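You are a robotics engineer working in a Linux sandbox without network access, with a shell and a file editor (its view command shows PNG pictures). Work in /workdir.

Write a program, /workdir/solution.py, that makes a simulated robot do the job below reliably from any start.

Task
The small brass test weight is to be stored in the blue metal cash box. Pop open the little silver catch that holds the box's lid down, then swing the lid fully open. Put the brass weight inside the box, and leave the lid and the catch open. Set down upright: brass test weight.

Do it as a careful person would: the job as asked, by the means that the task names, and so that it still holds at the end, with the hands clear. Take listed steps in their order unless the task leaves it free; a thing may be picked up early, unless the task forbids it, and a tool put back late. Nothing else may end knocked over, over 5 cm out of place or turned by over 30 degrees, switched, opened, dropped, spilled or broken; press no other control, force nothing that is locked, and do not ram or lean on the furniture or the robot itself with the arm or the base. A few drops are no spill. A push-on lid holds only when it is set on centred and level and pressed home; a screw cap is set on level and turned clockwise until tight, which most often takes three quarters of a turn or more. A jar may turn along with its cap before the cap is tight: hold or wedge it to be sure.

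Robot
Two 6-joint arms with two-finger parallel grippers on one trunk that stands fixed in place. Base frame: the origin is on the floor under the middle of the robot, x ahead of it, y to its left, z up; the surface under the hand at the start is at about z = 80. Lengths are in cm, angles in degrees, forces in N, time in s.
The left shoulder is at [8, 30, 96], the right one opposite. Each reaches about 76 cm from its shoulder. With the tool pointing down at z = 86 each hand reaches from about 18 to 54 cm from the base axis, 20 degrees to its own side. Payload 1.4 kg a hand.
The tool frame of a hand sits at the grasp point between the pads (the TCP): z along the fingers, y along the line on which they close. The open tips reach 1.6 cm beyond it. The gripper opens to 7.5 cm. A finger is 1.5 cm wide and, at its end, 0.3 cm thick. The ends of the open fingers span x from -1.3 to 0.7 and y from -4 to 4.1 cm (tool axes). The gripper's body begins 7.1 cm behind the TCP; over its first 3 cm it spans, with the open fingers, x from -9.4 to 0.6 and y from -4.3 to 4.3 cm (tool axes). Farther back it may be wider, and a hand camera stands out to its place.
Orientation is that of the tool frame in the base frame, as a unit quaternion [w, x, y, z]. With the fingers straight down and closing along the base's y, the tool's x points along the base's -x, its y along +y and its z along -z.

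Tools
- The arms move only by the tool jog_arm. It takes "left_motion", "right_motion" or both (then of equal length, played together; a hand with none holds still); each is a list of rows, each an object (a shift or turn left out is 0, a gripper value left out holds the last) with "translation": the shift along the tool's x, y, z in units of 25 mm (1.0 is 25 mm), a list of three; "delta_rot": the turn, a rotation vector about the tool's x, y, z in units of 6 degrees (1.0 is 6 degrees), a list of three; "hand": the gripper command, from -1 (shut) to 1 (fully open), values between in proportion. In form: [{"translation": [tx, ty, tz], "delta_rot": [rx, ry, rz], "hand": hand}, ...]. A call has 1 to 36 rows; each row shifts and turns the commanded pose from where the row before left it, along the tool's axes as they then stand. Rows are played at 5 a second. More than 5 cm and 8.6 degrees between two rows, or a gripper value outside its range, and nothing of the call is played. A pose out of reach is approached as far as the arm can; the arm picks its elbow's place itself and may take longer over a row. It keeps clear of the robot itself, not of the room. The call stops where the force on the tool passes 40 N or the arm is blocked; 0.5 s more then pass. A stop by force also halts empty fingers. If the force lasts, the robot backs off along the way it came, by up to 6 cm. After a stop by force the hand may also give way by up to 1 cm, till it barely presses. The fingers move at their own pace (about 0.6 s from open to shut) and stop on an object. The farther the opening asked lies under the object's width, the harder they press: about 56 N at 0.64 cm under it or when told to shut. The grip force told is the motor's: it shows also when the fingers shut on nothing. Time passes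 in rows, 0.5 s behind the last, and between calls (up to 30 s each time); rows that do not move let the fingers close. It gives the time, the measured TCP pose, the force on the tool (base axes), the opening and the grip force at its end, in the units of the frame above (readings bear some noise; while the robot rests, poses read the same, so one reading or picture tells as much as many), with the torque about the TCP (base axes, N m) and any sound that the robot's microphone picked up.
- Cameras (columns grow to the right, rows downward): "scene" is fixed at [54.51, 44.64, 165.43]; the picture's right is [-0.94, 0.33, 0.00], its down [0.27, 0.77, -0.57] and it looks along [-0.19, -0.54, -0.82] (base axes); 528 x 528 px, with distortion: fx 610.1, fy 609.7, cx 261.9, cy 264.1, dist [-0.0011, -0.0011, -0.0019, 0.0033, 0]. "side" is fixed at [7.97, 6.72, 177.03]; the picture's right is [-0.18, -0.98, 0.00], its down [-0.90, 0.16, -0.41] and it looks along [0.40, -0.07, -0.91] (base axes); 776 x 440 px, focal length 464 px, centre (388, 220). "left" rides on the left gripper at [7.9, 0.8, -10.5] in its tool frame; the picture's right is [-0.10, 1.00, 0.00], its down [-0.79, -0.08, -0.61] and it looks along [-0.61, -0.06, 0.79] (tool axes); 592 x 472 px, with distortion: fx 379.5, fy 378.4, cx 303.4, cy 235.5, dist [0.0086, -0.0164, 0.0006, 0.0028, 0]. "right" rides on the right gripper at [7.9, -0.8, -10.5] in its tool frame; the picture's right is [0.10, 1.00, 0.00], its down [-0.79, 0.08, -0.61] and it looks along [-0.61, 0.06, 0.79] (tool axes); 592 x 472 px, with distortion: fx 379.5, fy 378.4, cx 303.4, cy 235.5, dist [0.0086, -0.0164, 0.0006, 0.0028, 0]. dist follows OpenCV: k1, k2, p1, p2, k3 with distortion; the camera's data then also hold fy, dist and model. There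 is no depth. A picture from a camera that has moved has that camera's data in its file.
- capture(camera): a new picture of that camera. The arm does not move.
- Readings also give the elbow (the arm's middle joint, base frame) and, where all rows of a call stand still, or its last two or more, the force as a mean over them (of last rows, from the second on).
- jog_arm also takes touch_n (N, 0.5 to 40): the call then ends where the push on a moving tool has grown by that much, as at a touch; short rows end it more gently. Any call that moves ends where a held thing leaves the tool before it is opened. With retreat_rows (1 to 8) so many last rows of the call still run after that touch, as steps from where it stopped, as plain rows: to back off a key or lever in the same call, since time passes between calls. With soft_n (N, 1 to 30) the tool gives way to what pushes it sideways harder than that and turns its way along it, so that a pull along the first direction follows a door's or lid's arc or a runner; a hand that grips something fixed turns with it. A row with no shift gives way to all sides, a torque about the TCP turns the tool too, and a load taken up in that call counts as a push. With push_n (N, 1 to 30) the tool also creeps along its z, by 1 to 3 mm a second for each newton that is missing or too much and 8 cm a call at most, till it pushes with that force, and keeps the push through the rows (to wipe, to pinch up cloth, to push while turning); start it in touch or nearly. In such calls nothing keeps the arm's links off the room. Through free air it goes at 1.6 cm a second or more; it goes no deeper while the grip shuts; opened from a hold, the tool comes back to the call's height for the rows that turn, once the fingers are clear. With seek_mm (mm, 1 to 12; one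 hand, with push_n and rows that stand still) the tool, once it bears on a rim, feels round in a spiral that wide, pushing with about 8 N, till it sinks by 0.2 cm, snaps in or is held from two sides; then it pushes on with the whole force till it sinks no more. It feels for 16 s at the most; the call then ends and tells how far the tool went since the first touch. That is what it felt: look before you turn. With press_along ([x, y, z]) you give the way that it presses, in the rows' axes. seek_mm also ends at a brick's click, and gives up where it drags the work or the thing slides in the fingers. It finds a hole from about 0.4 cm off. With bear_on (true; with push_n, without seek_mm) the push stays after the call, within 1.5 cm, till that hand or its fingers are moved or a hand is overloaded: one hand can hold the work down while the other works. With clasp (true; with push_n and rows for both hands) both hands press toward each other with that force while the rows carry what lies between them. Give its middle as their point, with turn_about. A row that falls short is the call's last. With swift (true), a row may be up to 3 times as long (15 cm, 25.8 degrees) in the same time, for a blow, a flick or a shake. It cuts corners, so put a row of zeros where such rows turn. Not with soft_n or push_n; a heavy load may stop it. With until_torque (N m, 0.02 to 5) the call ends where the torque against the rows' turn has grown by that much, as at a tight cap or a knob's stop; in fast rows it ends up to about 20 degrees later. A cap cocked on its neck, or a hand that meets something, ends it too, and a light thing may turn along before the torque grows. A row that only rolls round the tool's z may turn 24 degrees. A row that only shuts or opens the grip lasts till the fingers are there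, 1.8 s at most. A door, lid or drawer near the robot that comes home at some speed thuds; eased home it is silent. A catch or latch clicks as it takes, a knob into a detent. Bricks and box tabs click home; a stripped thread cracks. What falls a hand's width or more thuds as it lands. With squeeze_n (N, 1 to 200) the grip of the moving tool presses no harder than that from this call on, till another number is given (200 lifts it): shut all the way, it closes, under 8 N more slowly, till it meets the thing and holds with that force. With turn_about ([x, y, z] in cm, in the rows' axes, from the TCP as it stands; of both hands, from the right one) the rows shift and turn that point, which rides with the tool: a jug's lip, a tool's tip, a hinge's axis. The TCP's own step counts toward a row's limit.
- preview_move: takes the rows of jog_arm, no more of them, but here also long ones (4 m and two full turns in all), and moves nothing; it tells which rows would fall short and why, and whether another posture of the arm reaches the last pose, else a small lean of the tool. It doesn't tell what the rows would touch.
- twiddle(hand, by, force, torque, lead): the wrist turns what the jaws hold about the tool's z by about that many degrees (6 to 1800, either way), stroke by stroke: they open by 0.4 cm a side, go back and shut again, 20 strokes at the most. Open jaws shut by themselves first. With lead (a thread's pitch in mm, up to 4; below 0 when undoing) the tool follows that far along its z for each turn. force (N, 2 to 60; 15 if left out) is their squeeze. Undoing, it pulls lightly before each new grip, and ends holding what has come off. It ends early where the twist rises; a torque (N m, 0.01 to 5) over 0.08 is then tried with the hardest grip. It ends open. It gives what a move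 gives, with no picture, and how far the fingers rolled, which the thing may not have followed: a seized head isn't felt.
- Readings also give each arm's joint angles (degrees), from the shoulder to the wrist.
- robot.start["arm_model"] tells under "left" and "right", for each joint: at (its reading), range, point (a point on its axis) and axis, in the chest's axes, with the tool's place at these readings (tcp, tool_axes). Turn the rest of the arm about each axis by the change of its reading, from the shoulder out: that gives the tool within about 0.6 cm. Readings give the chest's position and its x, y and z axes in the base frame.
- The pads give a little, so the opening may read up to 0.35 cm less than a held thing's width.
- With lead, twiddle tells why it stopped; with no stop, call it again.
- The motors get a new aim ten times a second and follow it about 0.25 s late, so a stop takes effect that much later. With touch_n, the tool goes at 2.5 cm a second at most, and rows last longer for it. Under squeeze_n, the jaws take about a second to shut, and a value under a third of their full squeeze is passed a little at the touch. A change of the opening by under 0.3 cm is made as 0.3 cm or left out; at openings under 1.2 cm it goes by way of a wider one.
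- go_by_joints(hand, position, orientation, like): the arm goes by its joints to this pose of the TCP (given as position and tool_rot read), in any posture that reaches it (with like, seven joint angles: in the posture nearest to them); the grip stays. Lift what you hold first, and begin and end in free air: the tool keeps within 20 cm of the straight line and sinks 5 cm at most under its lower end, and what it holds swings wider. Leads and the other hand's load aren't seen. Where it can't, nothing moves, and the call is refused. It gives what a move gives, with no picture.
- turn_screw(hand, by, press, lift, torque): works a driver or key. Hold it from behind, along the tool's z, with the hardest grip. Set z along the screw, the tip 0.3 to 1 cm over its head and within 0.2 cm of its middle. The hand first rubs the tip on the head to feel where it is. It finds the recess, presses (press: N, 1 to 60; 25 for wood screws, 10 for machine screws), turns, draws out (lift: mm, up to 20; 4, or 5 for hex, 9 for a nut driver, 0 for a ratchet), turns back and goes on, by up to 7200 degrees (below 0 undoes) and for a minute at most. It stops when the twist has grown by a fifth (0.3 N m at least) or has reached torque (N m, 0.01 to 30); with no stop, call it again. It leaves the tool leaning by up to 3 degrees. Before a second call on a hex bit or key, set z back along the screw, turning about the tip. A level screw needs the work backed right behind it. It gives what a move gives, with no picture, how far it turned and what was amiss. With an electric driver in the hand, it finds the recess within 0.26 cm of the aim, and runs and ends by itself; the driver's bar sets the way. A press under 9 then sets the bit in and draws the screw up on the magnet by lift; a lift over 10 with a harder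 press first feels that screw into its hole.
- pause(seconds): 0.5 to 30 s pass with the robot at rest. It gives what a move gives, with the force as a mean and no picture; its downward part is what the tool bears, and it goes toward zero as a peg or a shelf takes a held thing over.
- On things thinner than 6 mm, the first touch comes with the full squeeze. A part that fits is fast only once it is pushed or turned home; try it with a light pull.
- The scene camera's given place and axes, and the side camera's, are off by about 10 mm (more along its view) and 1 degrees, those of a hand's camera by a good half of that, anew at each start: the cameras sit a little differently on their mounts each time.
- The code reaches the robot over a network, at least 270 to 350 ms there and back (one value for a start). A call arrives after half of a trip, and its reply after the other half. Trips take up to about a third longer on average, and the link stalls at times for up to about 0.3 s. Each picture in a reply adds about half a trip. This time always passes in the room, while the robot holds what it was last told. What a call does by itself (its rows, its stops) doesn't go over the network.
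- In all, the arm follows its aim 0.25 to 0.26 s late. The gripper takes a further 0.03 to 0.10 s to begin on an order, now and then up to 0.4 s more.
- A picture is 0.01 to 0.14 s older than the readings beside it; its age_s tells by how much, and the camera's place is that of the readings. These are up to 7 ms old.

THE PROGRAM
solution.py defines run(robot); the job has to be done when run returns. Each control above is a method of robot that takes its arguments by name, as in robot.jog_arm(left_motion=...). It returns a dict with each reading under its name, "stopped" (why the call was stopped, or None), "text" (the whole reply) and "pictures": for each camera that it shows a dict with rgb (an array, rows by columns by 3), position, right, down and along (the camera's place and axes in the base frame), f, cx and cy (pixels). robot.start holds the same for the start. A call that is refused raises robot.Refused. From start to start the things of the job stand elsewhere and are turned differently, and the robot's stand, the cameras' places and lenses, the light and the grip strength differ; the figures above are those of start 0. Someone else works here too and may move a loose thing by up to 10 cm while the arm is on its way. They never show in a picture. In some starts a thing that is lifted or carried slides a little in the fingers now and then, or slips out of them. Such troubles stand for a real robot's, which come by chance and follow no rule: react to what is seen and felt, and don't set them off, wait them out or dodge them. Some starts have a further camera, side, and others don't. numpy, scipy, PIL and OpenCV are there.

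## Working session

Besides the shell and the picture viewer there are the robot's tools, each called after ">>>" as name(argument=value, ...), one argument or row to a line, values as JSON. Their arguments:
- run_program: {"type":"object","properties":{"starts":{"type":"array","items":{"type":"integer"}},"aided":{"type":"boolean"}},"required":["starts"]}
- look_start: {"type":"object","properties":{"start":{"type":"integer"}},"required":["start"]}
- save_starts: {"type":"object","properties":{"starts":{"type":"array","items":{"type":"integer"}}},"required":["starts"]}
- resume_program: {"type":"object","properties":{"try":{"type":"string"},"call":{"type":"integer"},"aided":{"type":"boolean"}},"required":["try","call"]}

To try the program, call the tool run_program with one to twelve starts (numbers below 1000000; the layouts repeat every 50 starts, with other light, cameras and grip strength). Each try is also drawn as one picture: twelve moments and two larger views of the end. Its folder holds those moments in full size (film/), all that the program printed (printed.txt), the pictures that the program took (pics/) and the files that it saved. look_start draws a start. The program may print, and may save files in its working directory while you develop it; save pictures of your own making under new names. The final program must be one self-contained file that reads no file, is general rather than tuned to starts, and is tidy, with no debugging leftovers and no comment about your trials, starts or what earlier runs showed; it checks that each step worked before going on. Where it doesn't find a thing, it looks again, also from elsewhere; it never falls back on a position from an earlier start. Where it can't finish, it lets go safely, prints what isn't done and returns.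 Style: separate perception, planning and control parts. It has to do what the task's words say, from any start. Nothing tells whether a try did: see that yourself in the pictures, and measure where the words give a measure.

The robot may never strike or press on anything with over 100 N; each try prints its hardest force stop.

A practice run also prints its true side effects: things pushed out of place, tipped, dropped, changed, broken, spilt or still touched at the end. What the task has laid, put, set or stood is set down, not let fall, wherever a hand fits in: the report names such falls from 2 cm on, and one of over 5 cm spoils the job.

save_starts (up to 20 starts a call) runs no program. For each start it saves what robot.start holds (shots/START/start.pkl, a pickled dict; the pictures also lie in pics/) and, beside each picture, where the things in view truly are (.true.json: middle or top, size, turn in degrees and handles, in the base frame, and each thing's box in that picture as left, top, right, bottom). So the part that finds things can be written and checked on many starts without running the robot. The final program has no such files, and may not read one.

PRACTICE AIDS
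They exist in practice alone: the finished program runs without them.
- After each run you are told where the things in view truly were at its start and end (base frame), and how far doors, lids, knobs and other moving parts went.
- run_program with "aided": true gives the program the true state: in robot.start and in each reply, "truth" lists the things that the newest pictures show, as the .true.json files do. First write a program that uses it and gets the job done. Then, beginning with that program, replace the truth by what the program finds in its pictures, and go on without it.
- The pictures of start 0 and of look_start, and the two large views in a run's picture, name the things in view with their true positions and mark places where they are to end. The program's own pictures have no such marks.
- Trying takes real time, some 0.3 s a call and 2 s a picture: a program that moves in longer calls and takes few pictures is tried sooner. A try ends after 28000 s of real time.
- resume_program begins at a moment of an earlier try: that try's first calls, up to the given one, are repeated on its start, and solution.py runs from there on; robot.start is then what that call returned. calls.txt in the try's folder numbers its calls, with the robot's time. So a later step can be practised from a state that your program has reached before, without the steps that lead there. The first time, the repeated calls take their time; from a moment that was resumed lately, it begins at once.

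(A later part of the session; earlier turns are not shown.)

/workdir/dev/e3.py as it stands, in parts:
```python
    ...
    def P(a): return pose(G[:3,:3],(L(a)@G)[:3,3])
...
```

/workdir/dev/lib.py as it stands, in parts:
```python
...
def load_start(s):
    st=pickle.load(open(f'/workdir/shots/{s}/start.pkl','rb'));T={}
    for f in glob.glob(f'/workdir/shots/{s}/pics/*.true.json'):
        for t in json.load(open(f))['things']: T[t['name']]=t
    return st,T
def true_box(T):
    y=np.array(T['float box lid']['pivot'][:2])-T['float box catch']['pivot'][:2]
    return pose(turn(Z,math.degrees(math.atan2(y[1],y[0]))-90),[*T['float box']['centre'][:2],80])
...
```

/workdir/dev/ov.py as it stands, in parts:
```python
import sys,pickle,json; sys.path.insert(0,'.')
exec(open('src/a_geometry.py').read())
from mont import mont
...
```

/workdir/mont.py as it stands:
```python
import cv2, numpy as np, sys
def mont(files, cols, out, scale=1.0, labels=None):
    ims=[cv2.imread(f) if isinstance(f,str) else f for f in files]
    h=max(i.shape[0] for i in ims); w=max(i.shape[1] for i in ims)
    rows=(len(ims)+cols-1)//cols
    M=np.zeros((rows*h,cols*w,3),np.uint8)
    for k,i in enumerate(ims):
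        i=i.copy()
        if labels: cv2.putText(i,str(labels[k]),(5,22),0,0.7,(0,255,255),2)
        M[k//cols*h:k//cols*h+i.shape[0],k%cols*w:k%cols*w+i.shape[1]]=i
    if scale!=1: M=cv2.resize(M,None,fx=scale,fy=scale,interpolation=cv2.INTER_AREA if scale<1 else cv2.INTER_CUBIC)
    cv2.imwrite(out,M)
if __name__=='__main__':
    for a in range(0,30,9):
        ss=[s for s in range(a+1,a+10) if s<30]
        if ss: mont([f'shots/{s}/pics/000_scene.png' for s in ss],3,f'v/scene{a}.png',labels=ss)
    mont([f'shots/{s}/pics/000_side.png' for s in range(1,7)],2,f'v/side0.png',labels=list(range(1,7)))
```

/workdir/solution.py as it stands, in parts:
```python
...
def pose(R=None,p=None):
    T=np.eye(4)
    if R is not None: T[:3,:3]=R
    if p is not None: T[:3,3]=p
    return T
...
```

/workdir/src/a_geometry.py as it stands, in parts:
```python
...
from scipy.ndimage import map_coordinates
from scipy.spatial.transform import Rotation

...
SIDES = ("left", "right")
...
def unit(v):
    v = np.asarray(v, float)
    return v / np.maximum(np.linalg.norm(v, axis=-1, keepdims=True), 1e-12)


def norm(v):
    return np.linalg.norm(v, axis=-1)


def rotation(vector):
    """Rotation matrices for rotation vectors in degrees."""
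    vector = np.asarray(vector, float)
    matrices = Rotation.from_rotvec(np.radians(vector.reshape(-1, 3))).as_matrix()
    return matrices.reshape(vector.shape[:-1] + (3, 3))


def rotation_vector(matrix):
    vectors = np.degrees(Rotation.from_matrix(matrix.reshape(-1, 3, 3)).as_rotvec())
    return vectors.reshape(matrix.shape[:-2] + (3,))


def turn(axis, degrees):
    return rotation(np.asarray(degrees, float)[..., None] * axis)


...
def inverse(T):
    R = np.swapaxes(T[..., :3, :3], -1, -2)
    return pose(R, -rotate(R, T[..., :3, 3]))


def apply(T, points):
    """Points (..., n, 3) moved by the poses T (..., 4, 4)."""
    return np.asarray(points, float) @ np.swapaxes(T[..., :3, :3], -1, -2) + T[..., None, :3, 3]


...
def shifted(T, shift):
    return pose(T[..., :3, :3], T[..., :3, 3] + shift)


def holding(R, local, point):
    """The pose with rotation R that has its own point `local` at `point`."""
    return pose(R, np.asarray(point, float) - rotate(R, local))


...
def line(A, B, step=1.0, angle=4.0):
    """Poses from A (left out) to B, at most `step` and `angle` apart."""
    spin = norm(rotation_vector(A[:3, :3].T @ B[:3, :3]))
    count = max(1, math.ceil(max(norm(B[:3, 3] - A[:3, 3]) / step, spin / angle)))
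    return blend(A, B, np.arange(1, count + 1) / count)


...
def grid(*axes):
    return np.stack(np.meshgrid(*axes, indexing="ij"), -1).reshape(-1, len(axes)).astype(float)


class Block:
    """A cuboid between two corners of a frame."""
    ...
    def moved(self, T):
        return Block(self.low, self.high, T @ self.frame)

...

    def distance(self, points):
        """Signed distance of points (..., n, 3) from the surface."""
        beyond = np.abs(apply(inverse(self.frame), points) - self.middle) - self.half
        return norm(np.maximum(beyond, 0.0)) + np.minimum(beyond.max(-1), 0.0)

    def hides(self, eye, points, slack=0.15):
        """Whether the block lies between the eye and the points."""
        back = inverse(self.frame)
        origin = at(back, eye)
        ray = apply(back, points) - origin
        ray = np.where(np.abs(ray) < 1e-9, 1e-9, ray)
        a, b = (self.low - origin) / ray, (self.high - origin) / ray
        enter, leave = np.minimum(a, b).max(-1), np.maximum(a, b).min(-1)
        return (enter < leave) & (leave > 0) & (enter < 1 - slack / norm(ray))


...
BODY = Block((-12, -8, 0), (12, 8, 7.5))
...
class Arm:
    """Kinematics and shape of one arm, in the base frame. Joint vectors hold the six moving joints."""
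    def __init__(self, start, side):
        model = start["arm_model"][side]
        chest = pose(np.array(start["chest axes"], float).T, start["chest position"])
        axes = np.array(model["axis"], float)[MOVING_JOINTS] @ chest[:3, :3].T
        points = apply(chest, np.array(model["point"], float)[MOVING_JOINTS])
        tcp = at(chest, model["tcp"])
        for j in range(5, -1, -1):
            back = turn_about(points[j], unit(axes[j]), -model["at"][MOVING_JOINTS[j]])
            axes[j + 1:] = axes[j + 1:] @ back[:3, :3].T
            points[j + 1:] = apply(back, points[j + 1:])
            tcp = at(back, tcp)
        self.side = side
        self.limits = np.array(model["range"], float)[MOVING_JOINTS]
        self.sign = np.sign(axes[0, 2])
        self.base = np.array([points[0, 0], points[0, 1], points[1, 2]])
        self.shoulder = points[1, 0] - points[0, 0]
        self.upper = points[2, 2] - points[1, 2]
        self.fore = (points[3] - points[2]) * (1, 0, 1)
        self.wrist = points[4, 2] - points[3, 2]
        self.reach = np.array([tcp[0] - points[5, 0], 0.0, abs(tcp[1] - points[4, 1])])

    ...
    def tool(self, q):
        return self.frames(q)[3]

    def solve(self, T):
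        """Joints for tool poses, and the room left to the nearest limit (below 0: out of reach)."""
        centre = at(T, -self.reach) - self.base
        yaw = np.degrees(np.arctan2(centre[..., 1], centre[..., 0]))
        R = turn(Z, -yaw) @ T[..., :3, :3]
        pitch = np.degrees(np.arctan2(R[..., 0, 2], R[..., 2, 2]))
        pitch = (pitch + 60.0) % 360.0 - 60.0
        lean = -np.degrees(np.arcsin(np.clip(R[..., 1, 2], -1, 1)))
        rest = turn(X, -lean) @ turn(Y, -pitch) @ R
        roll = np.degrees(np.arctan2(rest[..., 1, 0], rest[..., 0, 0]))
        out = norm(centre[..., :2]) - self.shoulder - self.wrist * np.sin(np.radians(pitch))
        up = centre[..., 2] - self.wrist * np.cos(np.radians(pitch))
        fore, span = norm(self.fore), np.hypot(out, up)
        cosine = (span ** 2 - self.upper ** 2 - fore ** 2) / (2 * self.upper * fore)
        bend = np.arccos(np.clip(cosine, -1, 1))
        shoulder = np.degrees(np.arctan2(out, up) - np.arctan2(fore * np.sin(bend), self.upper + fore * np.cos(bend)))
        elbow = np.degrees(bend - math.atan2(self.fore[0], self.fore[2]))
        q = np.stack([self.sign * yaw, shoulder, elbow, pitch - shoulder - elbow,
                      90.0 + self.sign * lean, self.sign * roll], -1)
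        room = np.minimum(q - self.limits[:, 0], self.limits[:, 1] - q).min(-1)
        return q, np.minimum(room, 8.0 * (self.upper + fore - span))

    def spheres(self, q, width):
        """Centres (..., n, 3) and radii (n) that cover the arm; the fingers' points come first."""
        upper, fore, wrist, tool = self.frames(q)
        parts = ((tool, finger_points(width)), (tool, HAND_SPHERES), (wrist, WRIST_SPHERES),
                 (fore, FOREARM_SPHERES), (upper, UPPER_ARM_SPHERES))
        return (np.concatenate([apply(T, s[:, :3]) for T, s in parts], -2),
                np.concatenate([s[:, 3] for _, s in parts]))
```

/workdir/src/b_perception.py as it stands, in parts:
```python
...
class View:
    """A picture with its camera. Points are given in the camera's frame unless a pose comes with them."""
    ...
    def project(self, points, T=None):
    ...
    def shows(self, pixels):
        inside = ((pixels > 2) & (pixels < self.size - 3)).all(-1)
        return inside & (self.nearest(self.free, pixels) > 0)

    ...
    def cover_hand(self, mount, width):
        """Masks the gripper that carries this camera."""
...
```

```bash
cd /workdir; python3 - <<'E'
import re
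s=open('src/a_geometry.py').read()
old=s[s.index("    def distance(self, points):"):s.index("    def hides(")]
new='''    def distance(self, points):
        """Signed distance of points (..., 3) from the surface."""
        back = inverse(self.frame)
        local = back[:3, :3] @ points.reshape(-1, 3).T + (back[:3, 3] - self.middle)[:, None]
        beyond = np.abs(local) - self.half[:, None]
        outside = np.sqrt((np.maximum(beyond, 0.0) ** 2).sum(0))
        return (outside + np.minimum(beyond.max(0), 0.0)).reshape(points.shape[:-1])

'''
s=s.replace(old,new)
old=s[s.index("def rotation(vector):"):s.index("def rotation_vector(")]
new='''def rotation(vector):
    """Rotation matrices for rotation vectors in degrees."""
    vector = np.asarray(vector, float)
    matrices = Rotation.from_rotvec(np.radians(vector.reshape(-1, 3))).as_matrix()
    return matrices.reshape(vector.shape[:-1] + (3, 3))


'''
s=s.replace(old,new)
open('src/a_geometry.py','w').write(s)
E
cat > dev/prof.py <<'E'
from lib import *
st,T=load_start(0);arm=Arm(st,'right');B=true_box(T)
q=np.random.default_rng(0).uniform(arm.limits[:,0],arm.limits[:,1],(5000,6))
def t(n,f):
    t0=time.time();r=f();print(n,round((time.time()-t0)/5000*1e6,1),'us');return r
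W=t('tool',lambda:arm.tool(q));t('solve',lambda:arm.solve(W));P,r=t('spheres',lambda:arm.spheres(q,0));print(P.shape,(r==0).sum())
t('dist',lambda:BODY.moved(B).distance(P)); P=P.astype(np.float32); t('dist32',lambda:BODY.moved(B).distance(P))
E
python3 dev/prof.py; cat runs/006_start0/calls.txt | head -20; cat runs/006_start0/printed.txt | head -30
```

```text
tool 1.1 us
solve 0.7 us
spheres 10.6 us
(5000, 173, 3) 108
dist 11.1 us
dist32 5.5 us
1 1.5 s jog_arm
2 4.1 s jog_arm
3 5.1 s jog_arm
4 6.2 s jog_arm
5 7.2 s jog_arm
6 8.3 s jog_arm
7 9.4 s jog_arm
8 10.4 s jog_arm
9 11.5 s jog_arm
10 11.8 s capture
11 13.1 s jog_arm
12 14.2 s jog_arm
13 15.2 s jog_arm
14 16.3 s jog_arm
15 17.4 s jog_arm
16 18.4 s jog_arm
17 19.5 s jog_arm
18 20.6 s jog_arm
19 21.6 s jog_arm
20 22.7 s jog_arm
up tip [21.43 -9.29 13.96] err [ 0.12 -0.08 -0.49] F [ 0. -2. -3.] w 7.49  catch 0.0 lid -0.0 44.6 -3.2 -89.0 []
over tip [ 0.17 -8.88 12.06] err [ 0.17 -0.36  0.06] F [0. 0. 0.] w 0.0  catch 0.0 lid -0.0 44.6 -3.2 -89.0 []
down tip [-0.15 -8.53 10.09] err [-0.14 -0.04  0.49] F [1. 0. 2.] w 0.0  catch 0.0 lid -0.0 44.6 -3.2 -89.0 []
 settle tip [-0.03 -8.54  9.54] err [-0.17 -0.07  0.44] F [-0.  0.  2.] w 0.0  catch 0.0 lid -0.0 44.6 -3.2 -89.0 []
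press tip [-0.4  -8.38  9.04] err [-0.51  0.07  1.33] F [-4.  1.  8.] w 0.0  catch 5.4 lid -0.0 44.6 -3.2 -89.0 []
drag tip [-0.57 -8.5   9.03] err [-0.19 -0.05  1.32] F [ 3. -4.  5.] w 0.0  catch 6.0 lid -0.0 44.6 -3.2 -89.0 []
drag tip [-1.31 -8.44  8.88] err [-0.41  0.    1.22] F [ 3. -4.  2.] w 0.0  catch 17.6 lid -0.0 44.6 -3.2 -89.0 []
drag tip [-1.98 -8.41  8.59] err [-0.57  0.04  1.03] F [ 5. -6.  3.] w 0.0  catch 28.8 lid -0.0 44.6 -3.2 -89.0 []
drag tip [-2.54 -8.43  8.26] err [-0.64  0.03  0.85] F [ 3. -3.  1.] w 0.0  catch 37.9 lid -0.0 44.6 -3.2 -89.0 []
up tip [-1.91 -8.82  9.09] err [-0.05 -0.33 -0.31] F [ 2. -2. -2.] w 0.0  catch 37.8 lid -0.0 44.6 -3.2 -89.0 []
right tip [-1.58 -9.13  9.06] err [-0.13  0.05 -0.34] F [-4.  4.  0.] w 0.0  catch 37.8 lid -0.0 44.6 -3.2 -89.0 []
down tip [-1.5  -9.26  7.9 ] err [-0.04 -0.08  0.2 ] F [0. 0. 2.] w 0.0  catch 37.8 lid -0.0 44.6 -3.2 -89.0 []
down tip [-1.52 -9.25  7.62] err [ 0.33 -0.08  0.32] F [ 2. -1.  1.] w 0.0  catch 38.4 lid -0.0 44.6 -3.2 -89.0 []
down tip [-1.77 -9.26  7.06] err [ 0.44 -0.09  0.16] F [ 4. -2. -1.] w 0.0  catch 43.8 lid -0.0 44.6 -3.2 -89.0 []
down tip [-2.07 -9.28  6.64] err [ 0.46 -0.11  0.14] F [ 2. -1.  2.] w 0.0  catch 50.3 lid -0.0 44.6 -3.2 -89.0 []
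down tip [-2.29 -9.34  6.17] err [ 0.51 -0.17  0.07] F [ 3. -2.  0.] w 0.0  catch 55.9 lid -0.0 44.6 -3.2 -89.0 []
down tip [-2.56 -9.34  5.8 ] err [ 0.49 -0.17  0.1 ] F [ 4. -2.  0.] w 0.0  catch 62.7 lid -0.0 44.6 -3.2 -89.0 []
down tip [-2.73 -9.33  5.44] err [ 0.52 -0.16  0.14] F [ 2. -3.  0.] w 0.0  catch 67.9 lid -0.0 44.6 -3.2 -89.0 []
down tip [-2.85 -9.34  5.17] err [ 0.55 -0.16  0.27] F [ 5. -2.  1.] w 0.0  catch 71.6 lid -0.0 44.6 -3.2 -89.0 []
up tip [ -3.31 -10.16  11.21] err [ 0.1   0.02 -0.69] F [ 2.  1. -2.] w 0.0  catch 71.6 lid -0.0 44.6 -3.2 -89.0 []
over tip [ 6.34 -7.   13.79] err [-0.18  0.01 -0.21] F [-4.  5.  2.] w 6.41  catch 71.6 lid -0.0 44.6 -3.2 -89.0 []
down tip [ 6.32 -6.55  9.26] err [-0.18  0.04  0.54] F [-1.  1.  3.] w 6.41  catch 71.6 lid -0.0 44.6 -3.2 -89.0 []
 settle tip [ 6.51 -6.61  8.64] err [-0.17  0.02  0.46] F [-3.  2.  3.] w 6.41  catch 71.6 lid -0.0 44.6 -3.2 -89.0 []
 settle tip [ 6.52 -6.63  8.6 ] err [-0.15 -0.02  0.34] F [-0. -1.  2.] w 6.41  catch 71.6 lid -0.0 44.6 -3.2 -89.0 []
grip tip [ 6.58 -6.62  8.44] err [-0.09 -0.    0.18] F [-2.  1.  3.] w 5.04  catch 71.6 lid -0.0 44.6 -3.2 -89.0 []
lift tip [ 6.63 -6.64  8.84] err [-0.04 -0.23 -0.74] F [-1. -1. -3.] w 5.0  catch 71.6 lid 1.3 44.5 -3.3 -89.0 []
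lift tip [ 6.87 -6.56 10.05] err [ 0.18 -0.46 -0.82] F [ 1. -3. -3.] w 5.0  catch 71.6 lid 6.0 44.3 -3.4 -88.0 []
lift tip [ 7.16 -6.04 12.37] err [ 0.45 -0.93 -0.99] F [ 2. -5. -4.] w 5.04  catch 71.6 lid 15.2 44.0 -3.6 -87.0 []
lift tip [ 7.18 -4.96 14.59] err [ 0.46 -1.24 -1.04] F [-0. -3. -5.] w 5.04  catch 71.6 lid 24.5 44.0 -3.7 -87.0 []
lift tip [ 7.11 -2.66 17.52] err [ 0.39 -1.74 -0.98] F [ 2. -7. -4.] w 5.04  catch 71.6 lid 38.5 44.0 -3.7 -87.0 []
```

```bash
cd /workdir; sed -i 's/^UPPER_ARM_SPHERES = .*/UPPER_ARM_SPHERES = chain((0, 0, 12), (0, 0, 24), 3.6)/' src/a_geometry.py
cat > src/c_planning.py <<'E'


# ======================================================================================
# Planning
# ======================================================================================

CHEST = Block((-12, -42, 70), (14, 42, 88))
DOWN = np.diag([-1.0, 1.0, -1.0])
HOPELESS = -1000.0


def attitude(numbers):
    """Tool rotations from a tilt away from straight down (two numbers) and a roll."""
    numbers = np.asarray(numbers, float)
    return rotation(numbers[..., :3] * (1, 1, 0)) @ DOWN @ turn(Z, numbers[..., 2])


def scatter(count, *ranges):
    low, high = np.array(ranges, float).T
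    return np.random.default_rng(count).uniform(low, high, (count, len(ranges)))


def evolve(judge, seeds, spread, rounds=6, size=240):
    """Improves the best of the seeds by random changes. Returns the best numbers and their score."""
    random = np.random.default_rng(0)
    crowd, scores = seeds, judge(seeds)
    for number in range(rounds):
        best = np.argsort(-scores)[:max(3, size // (6 + 4 * number))]
        changes = random.normal(size=(size, crowd.shape[1])) * spread * 0.15 ** (number / rounds)
        children = crowd[random.choice(best, size)] + changes * (random.random(changes.shape) < 0.6)
        crowd, scores = np.r_[crowd[best], children], np.r_[scores[best], judge(children)]
    return crowd[scores.argmax()], scores.max()


def reward(slack, plenty):
    """0 for plenty of slack, -1 for none, and steeply less where slack is missing."""
    share = np.minimum(np.asarray(slack, float) / plenty, 1.0)
    return np.where(share > 0, -(1 - share) ** 2, -1 + 20 * share)


def reachable_first(room, judge, limit=600):
    """Scores from a costly judge, which only gets the indices of some candidates that are within reach."""
    scores = HOPELESS + room
    chosen = np.flatnonzero(room > 0)[:limit]
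    if len(chosen):
        scores[chosen] = np.maximum(judge(chosen), HOPELESS / 2)
    return scores


class Space:
    """What an arm has to keep clear of: the counter, some blocks, and the other arm's spheres."""

    def __init__(self, blocks, spheres=None):
        self.blocks, self.spheres = tuple(blocks), spheres

    def plus(self, blocks):
        return Space(self.blocks + tuple(blocks), self.spheres)

    def distance(self, points):
        gaps = points[..., 2] - TABLE
        for block in self.blocks + (CHEST,):
            gaps = np.minimum(gaps, block.distance(points))
        if self.spheres is not None:
            centres, radii = self.spheres
            flat = points.reshape(-1, 3)
            near = np.flatnonzero(((flat > centres.min(0) - 14) & (flat < centres.max(0) + 14)).all(-1))
            apart = np.full(len(flat), 8.0)
            apart[near] = (cdist(flat[near], centres) - radii).min(-1, initial=8.0)
            gaps = np.minimum(gaps, apart.reshape(gaps.shape))
        return gaps

    def gaps(self, arm, q, width):
        """Clearance of the fingers, and of the rest of the arm."""
        centres, radii = arm.spheres(q, width)
        return split_gaps(self.distance(centres), radii)


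def split_gaps(distances, radii):
    fingers = int((radii == 0).sum())
    return distances[..., :fingers].min(-1), (distances[..., fingers:] - radii[fingers:]).min(-1)


def plan_route(arm, start, goal, space, width, load=None, margin=3.0):
    """Tool poses on a smooth, free way between two joint vectors, or None.

    `load` holds the spheres of what is carried, in the tool's frame.
    """
    def curve(bends, count):
        t = np.linspace(0, 1, count)[:, None]
        bends = bends.reshape(-1, 2, 1, 6)
        return start + t * (goal - start) + 4 * t * (1 - t) * ((1 - t) * bends[:, 0] + t * bends[:, 1])

    def clearance(q):
        gaps = np.minimum(*space.gaps(arm, q, width))
        if load is not None:
            gaps = np.minimum(gaps, (space.distance(apply(arm.tool(q), load[:, :3])) - load[:, 3]).min(-1))
        return gaps

    first, last = clearance(np.array([start, goal]))

    def rate(bends, count):
        q = curve(bends, count)
        steps = norm(np.diff(arm.tool(q)[..., :3, 3], axis=-2)) + 0.05 * norm(np.diff(q, axis=-2))
        gone = np.c_[np.zeros(len(q)), np.cumsum(steps, -1)]
        need = np.minimum(margin, np.minimum(first + 0.25 * gone, last + 0.25 * (gone[:, -1:] - gone)))
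        room = np.minimum(q - arm.limits[:, 0], arm.limits[:, 1] - q).min(-1)
        room = np.minimum(room, 0.3 * (q[..., 2] - arm.straight))
        room = room - np.minimum(2.0, np.minimum(room[:, :1], room[:, -1:]))
        return np.minimum(np.minimum(clearance(q) - need, room).min(-1), 0.0), gone[:, -1]

    def judge(bends):
        missing, length = rate(bends, 22)
        return 40 * missing - length

    bends = np.zeros(12)
    if rate(bends, 60)[0][0] < -0.1:
        spread = np.tile([25.0, 35.0, 30.0, 35.0, 30.0, 20.0], 2)
        random = np.random.default_rng(2)
        seeds = (np.tile(random.normal(size=(300, 6)), 2) + 0.5 * random.normal(size=(300, 12))) * spread
        bends, _ = evolve(judge, seeds * random.uniform(0.2, 1.0, (300, 1)), 0.4 * spread, rounds=7, size=70)
    missing, length = rate(bends, 80)
    if missing[0] < -0.4 * margin:
        return None
    return arm.tool(curve(bends, max(2, math.ceil(length[0] / 0.7)))[0, 1:])


def in_sight(lens, cameras, points, hiders, width):
    """For camera poses (n) and points (m): whether each shows, clear of the picture's edge and the fingers."""
    pixels = lens.project(points, inverse(cameras))
    seen = lens.shows(pixels) & ((pixels > 25) & (pixels < lens.size - 25)).all(-1)
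    for block in hiders:
        seen &= ~block.hides(cameras[:, None, :3, 3], points)
    return seen


def plan_look(arm, now, lens, mount, points, distance, space, width, hiders=(), margin=5.0, steep=0.0):
    """Joints from which the hand camera sees the points from about a distance, and the share that it sees."""
    middle = points.mean(0)

    def cameras_of(numbers):
        R = attitude(numbers) @ mount[:3, :3]
        ray = unit(np.c_[numbers[:, 4:6], np.ones(len(numbers))])
        return holding(R, ray * numbers[:, 3:4], middle)

    def judge(numbers):
        cameras = cameras_of(numbers)
        q, room = arm.solve(cameras @ inverse(mount))

        def score(chosen):
            seen = in_sight(lens, cameras[chosen], points, hiders, width).mean(-1)
            gaps = np.minimum(*space.gaps(arm, q[chosen], width))
            upright = unit(cameras[chosen, :3, 3] - middle)[:, 2]
            return (6 * seen + reward(gaps - margin, 2.0) + 0.5 * reward(room[chosen] - 3, 10.0) + steep * upright
                    - 4 * np.log(np.maximum(numbers[chosen, 3], 1) / distance) ** 2 - 0.003 * norm(q[chosen] - now))
        return reachable_first(room, score)

    seeds = scatter(6000, (-85, 85), (-95, 60), (-180, 180), (0.8 * distance, 1.6 * distance), (-0.4, 0.4), (-0.45, 0.1))
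    numbers, score = evolve(judge, seeds, np.array([12, 12, 20, 4, 0.12, 0.12]))
    camera = cameras_of(numbers[None])
    q, room = arm.solve(camera[0] @ inverse(mount))
    if room < 1 or min(space.gaps(arm, q, width)) < margin - 1:
        return None, 0.0, HOPELESS
    return q, in_sight(lens, camera, points, hiders, width).mean(), score
E
python3 - <<'E'
s=open('/workdir/src/a_geometry.py').read()
s=s.replace("from scipy.spatial.transform import Rotation","from scipy.spatial.distance import cdist\nfrom scipy.spatial.transform import Rotation")
s=s.replace("""        self.wrist = points[4, 2] - points[3, 2]
""","""        self.straight = -math.degrees(math.atan2(self.fore[0], self.fore[2]))
        self.wrist = points[4, 2] - points[3, 2]
""")
s=s.replace("elbow = np.degrees(bend - math.atan2(self.fore[0], self.fore[2]))","elbow = np.degrees(bend) + self.straight")
open('/workdir/src/a_geometry.py','w').write(s)
E
python3 - <<'E'
import sys; sys.path.insert(0,'/workdir/dev')
from lib import *
st,T=load_start(0)
for h in SIDES:
    a=Arm(st,h);print(a.straight,a.limits.tolist(),a.sign,a.base,a.fore,a.upper,a.reach,a.wrist)
E
```

```text
13.757110827991895 [[-148.0, 173.0], [-88.0, 118.0], [2.0, 175.0], [-88.0, 88.0], [2.0, 178.0], [-118.0, 118.0]] -1.0 [ 6.   29.98 96.01] [-6.  -0.  24.5] 26.40355401315263 [ 4.39  0.   16.63] 7.403812879430575
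13.753804761484743 [[-148.0, 173.0], [-88.0, 118.0], [2.0, 175.0], [-88.0, 88.0], [2.0, 178.0], [-118.0, 118.0]] 1.0 [  6.   -30.02  96.01] [-6.    0.   24.51] 26.399278303212796 [ 4.39  0.   16.63] 7.395869932544713
```

```bash
cd /workdir; cat > dev/x1.py <<'E'

import pickle
def truth(r): return {t['name']:t for t in (r['truth']['things'] if isinstance(r['truth'],dict) else r['truth'])}
def true_box(T):
    y=np.array(T['float box lid']['pivot'][:2])-T['float box catch']['pivot'][:2]
    return pose(turn(Z,math.degrees(math.atan2(y[1],y[0]))-90),[*T['float box']['centre'][:2],80])
def read_pose(r,h):
    w,x,y,z=r[h+'_tool_rot']; return pose(Rotation.from_quat([x,y,z,w]).as_matrix(),r[h+'_position'])
def thin(start,path,step,angle):
    out=[];last=start
    for T,nxt in zip(path,list(path[1:])+[None]):
        if nxt is None or norm(nxt[:3,3]-last[:3,3])>step or norm(rotation_vector(last[:3,:3].T@nxt[:3,:3]))>angle:
            out+=list(line(last,T,step*1.3,8.0)); last=T
    return out
def run(robot):
    st=robot.start;T=truth(st);B=true_box(T);log=[];looks=[]
    arms={h:Arm(st,h) for h in SIDES};aim={h:read_pose(st,h) for h in SIDES};state={'r':st}
    def go(h,path,hand=None,step=3.5):
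        path=thin(aim[h],path,step,7.0)
        for k in range(0,len(path),36):
            rows=[]
            for P in path[k:k+36]:
                D=inverse(aim[h])@P;aim[h]=P
                rows.append({'translation':(D[:3,3]/2.5).tolist(),'delta_rot':(rotation_vector(D[:3,:3])/6).tolist()})
                if hand is not None: rows[-1]['hand']=hand
            r=robot.jog_arm(**{h+'_motion':rows});state['r']=r
            if r['stopped']: print('STOP',r['stopped'])
        log.append((h,np.array(path),read_pose(r,h),r[h+'_joint angles'],r[h+'_wrist_force'],r[h+'_width']))
        return r
    w=np.array(T['brass test weight']['centre'])
    blocks=[Block((-12,-11,0),(12,8,10.2),B),Block(w-(2,2,3),w+(2,2,3.2)),Block((max(B[0,3]+15,w[0]+4),-100,0),(200,100,140))]
    for h in SIDES: go(h,line(aim[h],shifted(aim[h],(-4,0,10))))
    home=dict(aim)
    rng=np.random.default_rng(5)
    for h in SIDES:
        o=[s for s in SIDES if s!=h][0];arm=arms[h]
        P,rad=arms[o].spheres(arms[o].solve(aim[o])[0],7.5);space=Space(blocks,(P[rad>0],rad[rad>0]+1))
        lens=View(st['pictures'][h],h);mount=inverse(read_pose(st,h))@lens.frame;lens.cover_hand(mount,7.5)
        for k in range(9):
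            now=arm.solve(aim[h])[0];fake=now+rng.normal(size=6)*200
            d=rng.uniform(20,38)
            q,seen,sc=plan_look(arm,fake,lens,mount,apply(B,grid((-10,0,10),(-8,0,8),(8,))),d,space,7.5,margin=3)
            if q is None: print('nolook');continue
            path=plan_route(arm,now,q,space,7.5)
            if path is None: print('noroute');continue
            go(h,path)
            pic=robot.capture(camera=h)['pictures'][h];looks.append((h,pic,state['r'][h+'_joint angles'],read_pose(state['r'],h)))
            print(h,k,q.round(),seen,round(sc,2),(read_pose(state['r'],h)-aim[h])[:3,3].round(2))
            for j in range(4):
                go(h,line(aim[h],shifted(aim[h],unit(rng.normal(size=3))*rng.choice([.2,.5,1,1.5]))))
            pic=robot.capture(camera=h)['pictures'][h] if k%3==0 else None
            if pic: looks.append((h,pic,state['r'][h+'_joint angles'],read_pose(state['r'],h)))
        path=plan_route(arm,arm.solve(aim[h])[0],arm.solve(home[h])[0],space,7.5);go(h,path)
    pickle.dump((dict(st),B,log,looks),open('data.pkl','wb'))
E
cat src/*.py dev/x1.py > solution.py
```

```text
(no output)
```

>>> run_program(
  starts=[3,14,34],
  aided=true,
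)

```text
start 3: the program ran to its end; ended at 189 s after 119 calls; force stops 0; side effects: none; picture: runs/007_start3/film.png
truly, at the start (base frame, cm): float box catch middle [37.0, -4.3, 85.5], turned to 0.0 degrees (shut 0.0, open 80.0); float box lid middle [45.8, -3.8, 87.9], turned to -0.0 degrees (shut 0.0, open 105.0); brass test weight middle [55.2, 31.6, 83.0], turned -143.0 degrees; float box middle [46.0, -3.6, 83.7], turned -84.0 degrees; print key middle [71.5, 38.0, 85.8], slid to -0.0 (shut 0.0, open 0.4); scale power switch middle [73.8, 30.8, 85.8], turned to -9.0 degrees (shut 9.0, open -9.0); onion key middle [71.5, 44.4, 85.8], slid to -0.0 (shut 0.0, open 0.4); label printer middle [74.6, 22.1, 83.6], turned -90.0 degrees; lime key middle [71.5, 49.0, 85.8], slid to -0.0 (shut 0.0, open 0.4); tare key middle [75.9, 39.0, 85.8], slid to -0.0 (shut 0.0, open 0.4); chilli key middle [75.9, 44.4, 85.8], slid to -0.0 (shut 0.0, open 0.4); avocado key middle [71.5, 53.6, 85.8], slid to -0.0 (shut 0.0, open 0.4); label roll lid middle [79.5, 22.1, 87.6], turned to -0.0 degrees (shut 0.0, open 105.0); cucumber key middle [75.9, 49.0, 85.8], slid to -0.0 (shut 0.0, open 0.4); tomato key middle [75.9, 53.6, 85.8], slid to -0.0 (shut 0.0, open 0.4)
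truly, at the end (base frame, cm): float box catch middle [37.0, -4.3, 85.5], turned to 0.0 degrees (shut 0.0, open 80.0); float box lid middle [45.8, -3.8, 87.9], turned to -0.0 degrees (shut 0.0, open 105.0); brass test weight middle [55.2, 31.6, 83.0], turned -143.0 degrees; float box middle [46.0, -3.6, 83.7], turned -84.0 degrees; print key middle [71.5, 38.0, 85.8], slid to -0.0 (shut 0.0, open 0.4); scale power switch middle [73.8, 30.8, 85.8], turned to -9.0 degrees (shut 9.0, open -9.0); onion key middle [71.5, 44.4, 85.8], slid to -0.0 (shut 0.0, open 0.4); label printer middle [74.6, 22.1, 83.6], turned -90.0 degrees; lime key middle [71.5, 49.0, 85.8], slid to -0.0 (shut 0.0, open 0.4); tare key middle [75.9, 39.0, 85.8], slid to -0.0 (shut 0.0, open 0.4); chilli key middle [75.9, 44.4, 85.8], slid to -0.0 (shut 0.0, open 0.4)
truly, parts that move: float box catch turns from 0 (shut) to 80 (open) degrees: 0 at the start, 0 to 0 on the way, 0 at the end; float box lid turns from 0 (shut) to 105 (open) degrees: -0 at the start, -0 to -0 on the way, -0 at the end; print key slides from 0 (shut) to 4 (open) mm: -0 at the start, -0 to -0 on the way, -0 at the end; scale power switch turns from 9 (shut) to -9 (open) degrees: -9 at the start, -9 to -9 on the way, -9 at the end; onion key slides from 0 (shut) to 4 (open) mm: -0 at the start, -0 to -0 on the way, -0 at the end; lime key slides from 0 (shut) to 4 (open) mm: -0 at the start, -0 to -0 on the way, -0 at the end; tare key slides from 0 (shut) to 4 (open) mm: -0 at the start, -0 to -0 on the way, -0 at the end; chilli key slides from 0 (shut) to 4 (open) mm: -0 at the start, -0 to -0 on the way, -0 at the end
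left 0 [ 56.  11. 100.  40. 124.  56.] 1.0 4.5 [ 0.04 -0.01  0.02]
left 1 [  79.   32.   72.   69.  146. -103.] 1.0 4.95 [ 0.05  0.29 -0.07]
left 2 [  49.   40.   60.   59.  110. -105.] 1.0 3.94 [-0.07  0.46  0.47]
left 3 [  54.   47.   45.   71.  119. -102.] 1.0 4.84 [ 0.2   0.26 -0.  ]
left 4 [ 13.  30.  70.  61.  50. -89.] 1.0 4.59 [ 0.17  0.07 -0.58]
left 5 [  49.   45.   48.   70.  109. -103.] 1.0 3.89 [0.08 0.19 0.17]
left 6 [ 52.  46.  47.  71. 120. -96.] 1.0 5.15 [0.16 0.18 0.24]
left 7 [ 47.   4. 122.   4. 108. -96.] 1.0 4.23 [ 0.15 -0.2  -0.16]
left 8 [ 56.  10. 162. -59. 100.  97.] 1.0 3.97 [ 0.36 -0.19  0.09]
right 0 [ 54.  13. 102.  39. 132.  52.] 1.0 4.74 [-0.04  0.13 -0.37]
right 1 [ 55.  22.  86.  63. 123.  91.] 1.0 4.07 [ 0.12 -0.23  0.23]
right 2 [  6.  14. 101.  41.  52. -33.] 1.0 4.68 [ 0.06 -0.04 -0.32]
right 3 [ 45. -11. 111.  40.  99.  32.] 1.0 5.41 [ 0.04 -0.02 -0.71]
right 4 [ -3.  25.  97.  52.  37. -13.] 1.0 4.48 [ 0.06 -0.04  0.07]
right 5 [ 52.  21.  88.  50. 126.  53.] 1.0 4.8 [-0.2  -0.19 -0.09]
right 6 [-10.   3. 146. -14.  16. 104.] 1.0 4.56 [-0.11  0.08  0.11]
right 7 [ 56.  32.  69.  73. 130.  73.] 1.0 4.56 [-0.06 -0.05  0.08]
right 8 [ 10.   7.  80.  73.  57. 104.] 1.0 5.35 [ 0.15 -0.03 -0.47]

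start 14: the program ran to its end; ended at 186 s after 118 calls; force stops 0; side effects: none; picture: runs/007_start14/film.png
truly, at the start (base frame, cm): float box catch middle [51.8, 0.8, 85.5], turned to 0.0 degrees (shut 0.0, open 80.0); float box lid middle [53.4, -7.8, 87.9], turned to -0.0 degrees (shut 0.0, open 105.0); brass test weight middle [41.9, 17.9, 83.0], turned 46.0 degrees; float box middle [53.7, -8.0, 83.7], turned -166.0 degrees; print key middle [71.5, 33.0, 85.8], slid to -0.0 (shut 0.0, open 0.4); onion key middle [71.5, 39.4, 85.8], slid to -0.0 (shut 0.0, open 0.4); scale power switch middle [73.8, 25.8, 85.8], turned to -9.0 degrees (shut 9.0, open -9.0); lime key middle [71.5, 44.0, 85.8], slid to -0.0 (shut 0.0, open 0.4); tare key middle [75.9, 34.0, 85.8], slid to -0.0 (shut 0.0, open 0.4); avocado key middle [71.5, 48.6, 85.8], slid to -0.0 (shut 0.0, open 0.4); label printer middle [74.6, 17.1, 83.6], turned -90.0 degrees; chilli key middle [75.9, 39.4, 85.8], slid to -0.0 (shut 0.0, open 0.4); cucumber key middle [75.9, 44.0, 85.8], slid to -0.0 (shut 0.0, open 0.4); tomato key middle [75.9, 48.6, 85.8], slid to -0.0 (shut 0.0, open 0.4); label roll lid middle [79.5, 17.1, 87.6], turned to -0.0 degrees (shut 0.0, open 105.0)
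truly, at the end (base frame, cm): float box catch middle [51.8, 0.8, 85.5], turned to 0.0 degrees (shut 0.0, open 80.0); float box lid middle [53.4, -7.8, 87.9], turned to -0.0 degrees (shut 0.0, open 105.0); brass test weight middle [41.9, 17.9, 83.0], turned 46.0 degrees; float box middle [53.7, -8.0, 83.7], turned -166.0 degrees; print key middle [71.5, 33.0, 85.8], slid to -0.0 (shut 0.0, open 0.4); onion key middle [71.5, 39.4, 85.8], slid to -0.0 (shut 0.0, open 0.4); scale power switch middle [73.8, 25.8, 85.8], turned to -9.0 degrees (shut 9.0, open -9.0); lime key middle [71.5, 44.0, 85.8], slid to -0.0 (shut 0.0, open 0.4); avocado key middle [71.5, 48.6, 85.8], slid to -0.0 (shut 0.0, open 0.4); tare key middle [75.9, 34.0, 85.8], slid to -0.0 (shut 0.0, open 0.4); chilli key middle [75.9, 39.4, 85.8], slid to -0.0 (shut 0.0, open 0.4); label printer middle [74.6, 17.1, 83.6], turned -90.0 degrees; cucumber key middle [75.9, 44.0, 85.8], slid to -0.0 (shut 0.0, open 0.4)
truly, parts that move: float box catch turns from 0 (shut) to 80 (open) degrees: 0 at the start, 0 to 0 on the way, 0 at the end; float box lid turns from 0 (shut) to 105 (open) degrees: -0 at the start, -0 to -0 on the way, -0 at the end; print key slides from 0 (shut) to 4 (open) mm: -0 at the start, -0 to -0 on the way, -0 at the end; onion key slides from 0 (shut) to 4 (open) mm: -0 at the start, -0 to -0 on the way, -0 at the end; scale power switch turns from 9 (shut) to -9 (open) degrees: -9 at the start, -9 to -9 on the way, -9 at the end; lime key slides from 0 (shut) to 4 (open) mm: -0 at the start, -0 to -0 on the way, -0 at the end; tare key slides from 0 (shut) to 4 (open) mm: -0 at the start, -0 to -0 on the way, -0 at the end; avocado key slides from 0 (shut) to 4 (open) mm: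 -0 at the start, -0 to -0 on the way, -0 at the end
left 0 [ 48.  35.  64.  53. 114.  10.] 1.0 4.48 [-0.05  0.28  0.28]
left 1 [  68.   44.   47.   70.  154. -104.] 1.0 4.83 [0.   0.29 0.15]
left 2 [ 42.  47.  44.  61. 104. -17.] 1.0 3.64 [-0.11  0.05  0.41]
left 3 [ 36.  44.  48.  57.  91. -18.] 1.0 4.8 [-0.28  0.   -0.93]
left 4 [ 12.  52.  43.  73.  42. -76.] 1.0 4.68 [-0.08  0.04  0.44]
left 5 [ 20.  49.  47.  60.  46. -54.] 1.0 3.59 [ 0.01  0.01 -0.54]
left 6 [ 60.  50.  45.  67. 129.  38.] 1.0 5.12 [ 0.11  0.08 -0.21]
left 7 [ 14.  19. 115.  -5.  33.  -1.] 1.0 4.23 [ 0.07 -0.12  0.22]
left 8 [ 33.  23. 153. -72.  69. 104.] 1.0 3.94 [0.13 0.12 0.24]
right 0 [ 24.   4. 110.  23.  82.  10.] 1.0 4.75 [ 0.05 -0.15 -0.36]
right 1 [ 49.  11. 110.  38. 136.  99.] 1.0 4.14 [-0.1  -0.22 -0.07]
right 2 [ -5.  30. 151. -72.  26.  77.] 1.0 4.77 [-0.17  0.02 -0.02]
right 3 [ 14.   6. 163. -64.  60. 106.] 1.0 5.37 [ 0.34 -0.06 -0.19]
right 4 [ -3.  29. 152. -74.  30.  80.] 1.0 4.41 [0.01 0.12 0.06]
right 5 [  5.  19. 158. -67.  47. 105.] 1.0 4.45 [ 0.07 -0.13 -0.19]
right 6 [-13.  22. 151. -61.  17. 104.] 1.0 4.35 [-0.15 -0.01 -0.49]
right 7 [ 49.  30.  76.  67. 142.  60.] 1.0 4.49 [-0.14 -0.06  0.12]
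right 8 [ -4.  20.  70.  72.  49. 103.] 1.0 5.38 [ 0.1   0.14 -0.44]

start 34: the program ran to its end; ended at 179 s after 118 calls; force stops 0; side effects: none; picture: runs/007_start34/film.png
truly, at the start (base frame, cm): float box catch middle [52.5, -15.4, 85.5], turned to 0.0 degrees (shut 0.0, open 80.0); float box lid middle [48.9, -7.4, 87.9], turned to -0.0 degrees (shut 0.0, open 105.0); brass test weight middle [48.8, 15.0, 83.0], turned -42.0 degrees; float box middle [48.6, -7.3, 83.7], turned 27.0 degrees; print key middle [66.5, 38.0, 85.8], slid to -0.0 (shut 0.0, open 0.4); scale power switch middle [68.8, 30.8, 85.8], turned to -9.0 degrees (shut 9.0, open -9.0); onion key middle [66.5, 44.4, 85.8], slid to -0.0 (shut 0.0, open 0.4); label printer middle [69.6, 22.1, 83.6], turned -90.0 degrees; tare key middle [70.9, 39.0, 85.8], slid to -0.0 (shut 0.0, open 0.4); lime key middle [66.5, 49.0, 85.8], slid to -0.0 (shut 0.0, open 0.4); chilli key middle [70.9, 44.4, 85.8], slid to -0.0 (shut 0.0, open 0.4); label roll lid middle [74.5, 22.1, 87.6], turned to -0.0 degrees (shut 0.0, open 105.0); avocado key middle [66.5, 53.6, 85.8], slid to -0.0 (shut 0.0, open 0.4); cucumber key middle [70.9, 49.0, 85.8], slid to -0.0 (shut 0.0, open 0.4); bruised tomato middle [75.5, 4.8, 83.0], turned -90.0 degrees; price scale middle [79.8, 42.0, 96.7], turned -90.0 degrees
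truly, at the end (base frame, cm): float box catch middle [52.5, -15.4, 85.5], turned to 0.0 degrees (shut 0.0, open 80.0); float box lid middle [48.9, -7.4, 87.9], turned to -0.0 degrees (shut 0.0, open 105.0); brass test weight middle [48.8, 15.0, 83.0], turned -42.0 degrees; float box middle [48.6, -7.3, 83.7], turned 27.0 degrees; print key middle [66.5, 38.0, 85.8], slid to -0.0 (shut 0.0, open 0.4); scale power switch middle [68.8, 30.8, 85.8], turned to -9.0 degrees (shut 9.0, open -9.0); onion key middle [66.5, 44.4, 85.8], slid to -0.0 (shut 0.0, open 0.4); label printer middle [69.6, 22.1, 83.6], turned -90.0 degrees; lime key middle [66.5, 49.0, 85.8], slid to -0.0 (shut 0.0, open 0.4); tare key middle [70.9, 39.0, 85.8], slid to -0.0 (shut 0.0, open 0.4); chilli key middle [70.9, 44.4, 85.8], slid to -0.0 (shut 0.0, open 0.4); avocado key middle [66.5, 53.6, 85.8], slid to -0.0 (shut 0.0, open 0.4); label roll lid middle [74.5, 22.1, 87.6], turned to -0.0 degrees (shut 0.0, open 105.0); cucumber key middle [70.9, 49.0, 85.8], slid to -0.0 (shut 0.0, open 0.4)
truly, parts that move: float box catch turns from 0 (shut) to 80 (open) degrees: 0 at the start, 0 to 0 on the way, 0 at the end; float box lid turns from 0 (shut) to 105 (open) degrees: -0 at the start, -0 to -0 on the way, -0 at the end; print key slides from 0 (shut) to 4 (open) mm: -0 at the start, -0 to -0 on the way, -0 at the end; scale power switch turns from 9 (shut) to -9 (open) degrees: -9 at the start, -9 to -9 on the way, -9 at the end; onion key slides from 0 (shut) to 4 (open) mm: -0 at the start, -0 to -0 on the way, -0 at the end; tare key slides from 0 (shut) to 4 (open) mm: -0 at the start, -0 to -0 on the way, -0 at the end; lime key slides from 0 (shut) to 4 (open) mm: -0 at the start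, -0 to -0 on the way, -0 at the end; chilli key slides from 0 (shut) to 4 (open) mm: -0 at the start, -0 to -0 on the way, -0 at the end
left 0 [ 54.  24.  82.  47. 124.   2.] 1.0 4.49 [-0.14  0.22  0.17]
left 1 [  49.   30.   51.   73.  115. -104.] 1.0 4.78 [-0.09  0.01  0.49]
left 2 [ 37.  45.  44.  70.  88. -17.] 1.0 3.61 [ 0.   -0.04  0.45]
left 3 [38. 28. 76. 53. 84. 58.] 1.0 4.77 [ 0.21  0.25 -0.49]
left 4 [ 19.  43.  42.  72.  58. -35.] 1.0 4.73 [-0.11 -0.06  0.32]
left 5 [ 35.  31.  73.  46.  82. -13.] 1.0 3.64 [ 0.02 -0.03 -0.35]
left 6 [ 58.  49.  41.  76. 128.  12.] 1.0 5.25 [-0.04 -0.05  0.5 ]
left 7 [ 19.  14. 122.  -6.  38. -39.] 1.0 4.34 [ 0.09  0.   -0.29]
left 8 [ 34.  20. 160. -75.  67. 100.] 1.0 3.97 [0.16 0.08 0.19]
right 0 [  5.  -9. 154. -15.  54.  60.] 1.0 4.71 [ 0.16 -0.11 -0.02]
right 1 [ 21.  -5. 125.  27.  73. 104.] 1.0 4.06 [-0.31 -0.22 -0.72]
right 2 [ -7.  13. 134.  10.  26.  31.] 1.0 4.66 [-0.05  0.25  0.02]
right 3 [ 26. -23. 144.   7.  74.  97.] 1.0 5.43 [0.35 0.01 0.12]
right 4 [ -6.  17. 153. -45.  23.  87.] 1.0 4.51 [0.15 0.26 0.05]
right 5 [ 19.   8. 109.  39.  71. 101.] 1.0 4.61 [-0.13 -0.03  0.21]
right 6 [-15.  -3. 147. -16.  23. 102.] 1.0 4.42 [ 0.39 -0.   -0.13]
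right 7 [ 60.  46.  60.  74. 145.  96.] 1.0 4.57 [-0.04  0.01  0.37]
right 8 [26.  7. 76. 76. 84. 98.] 1.0 5.29 [ 0.42  0.22 -0.08]
```

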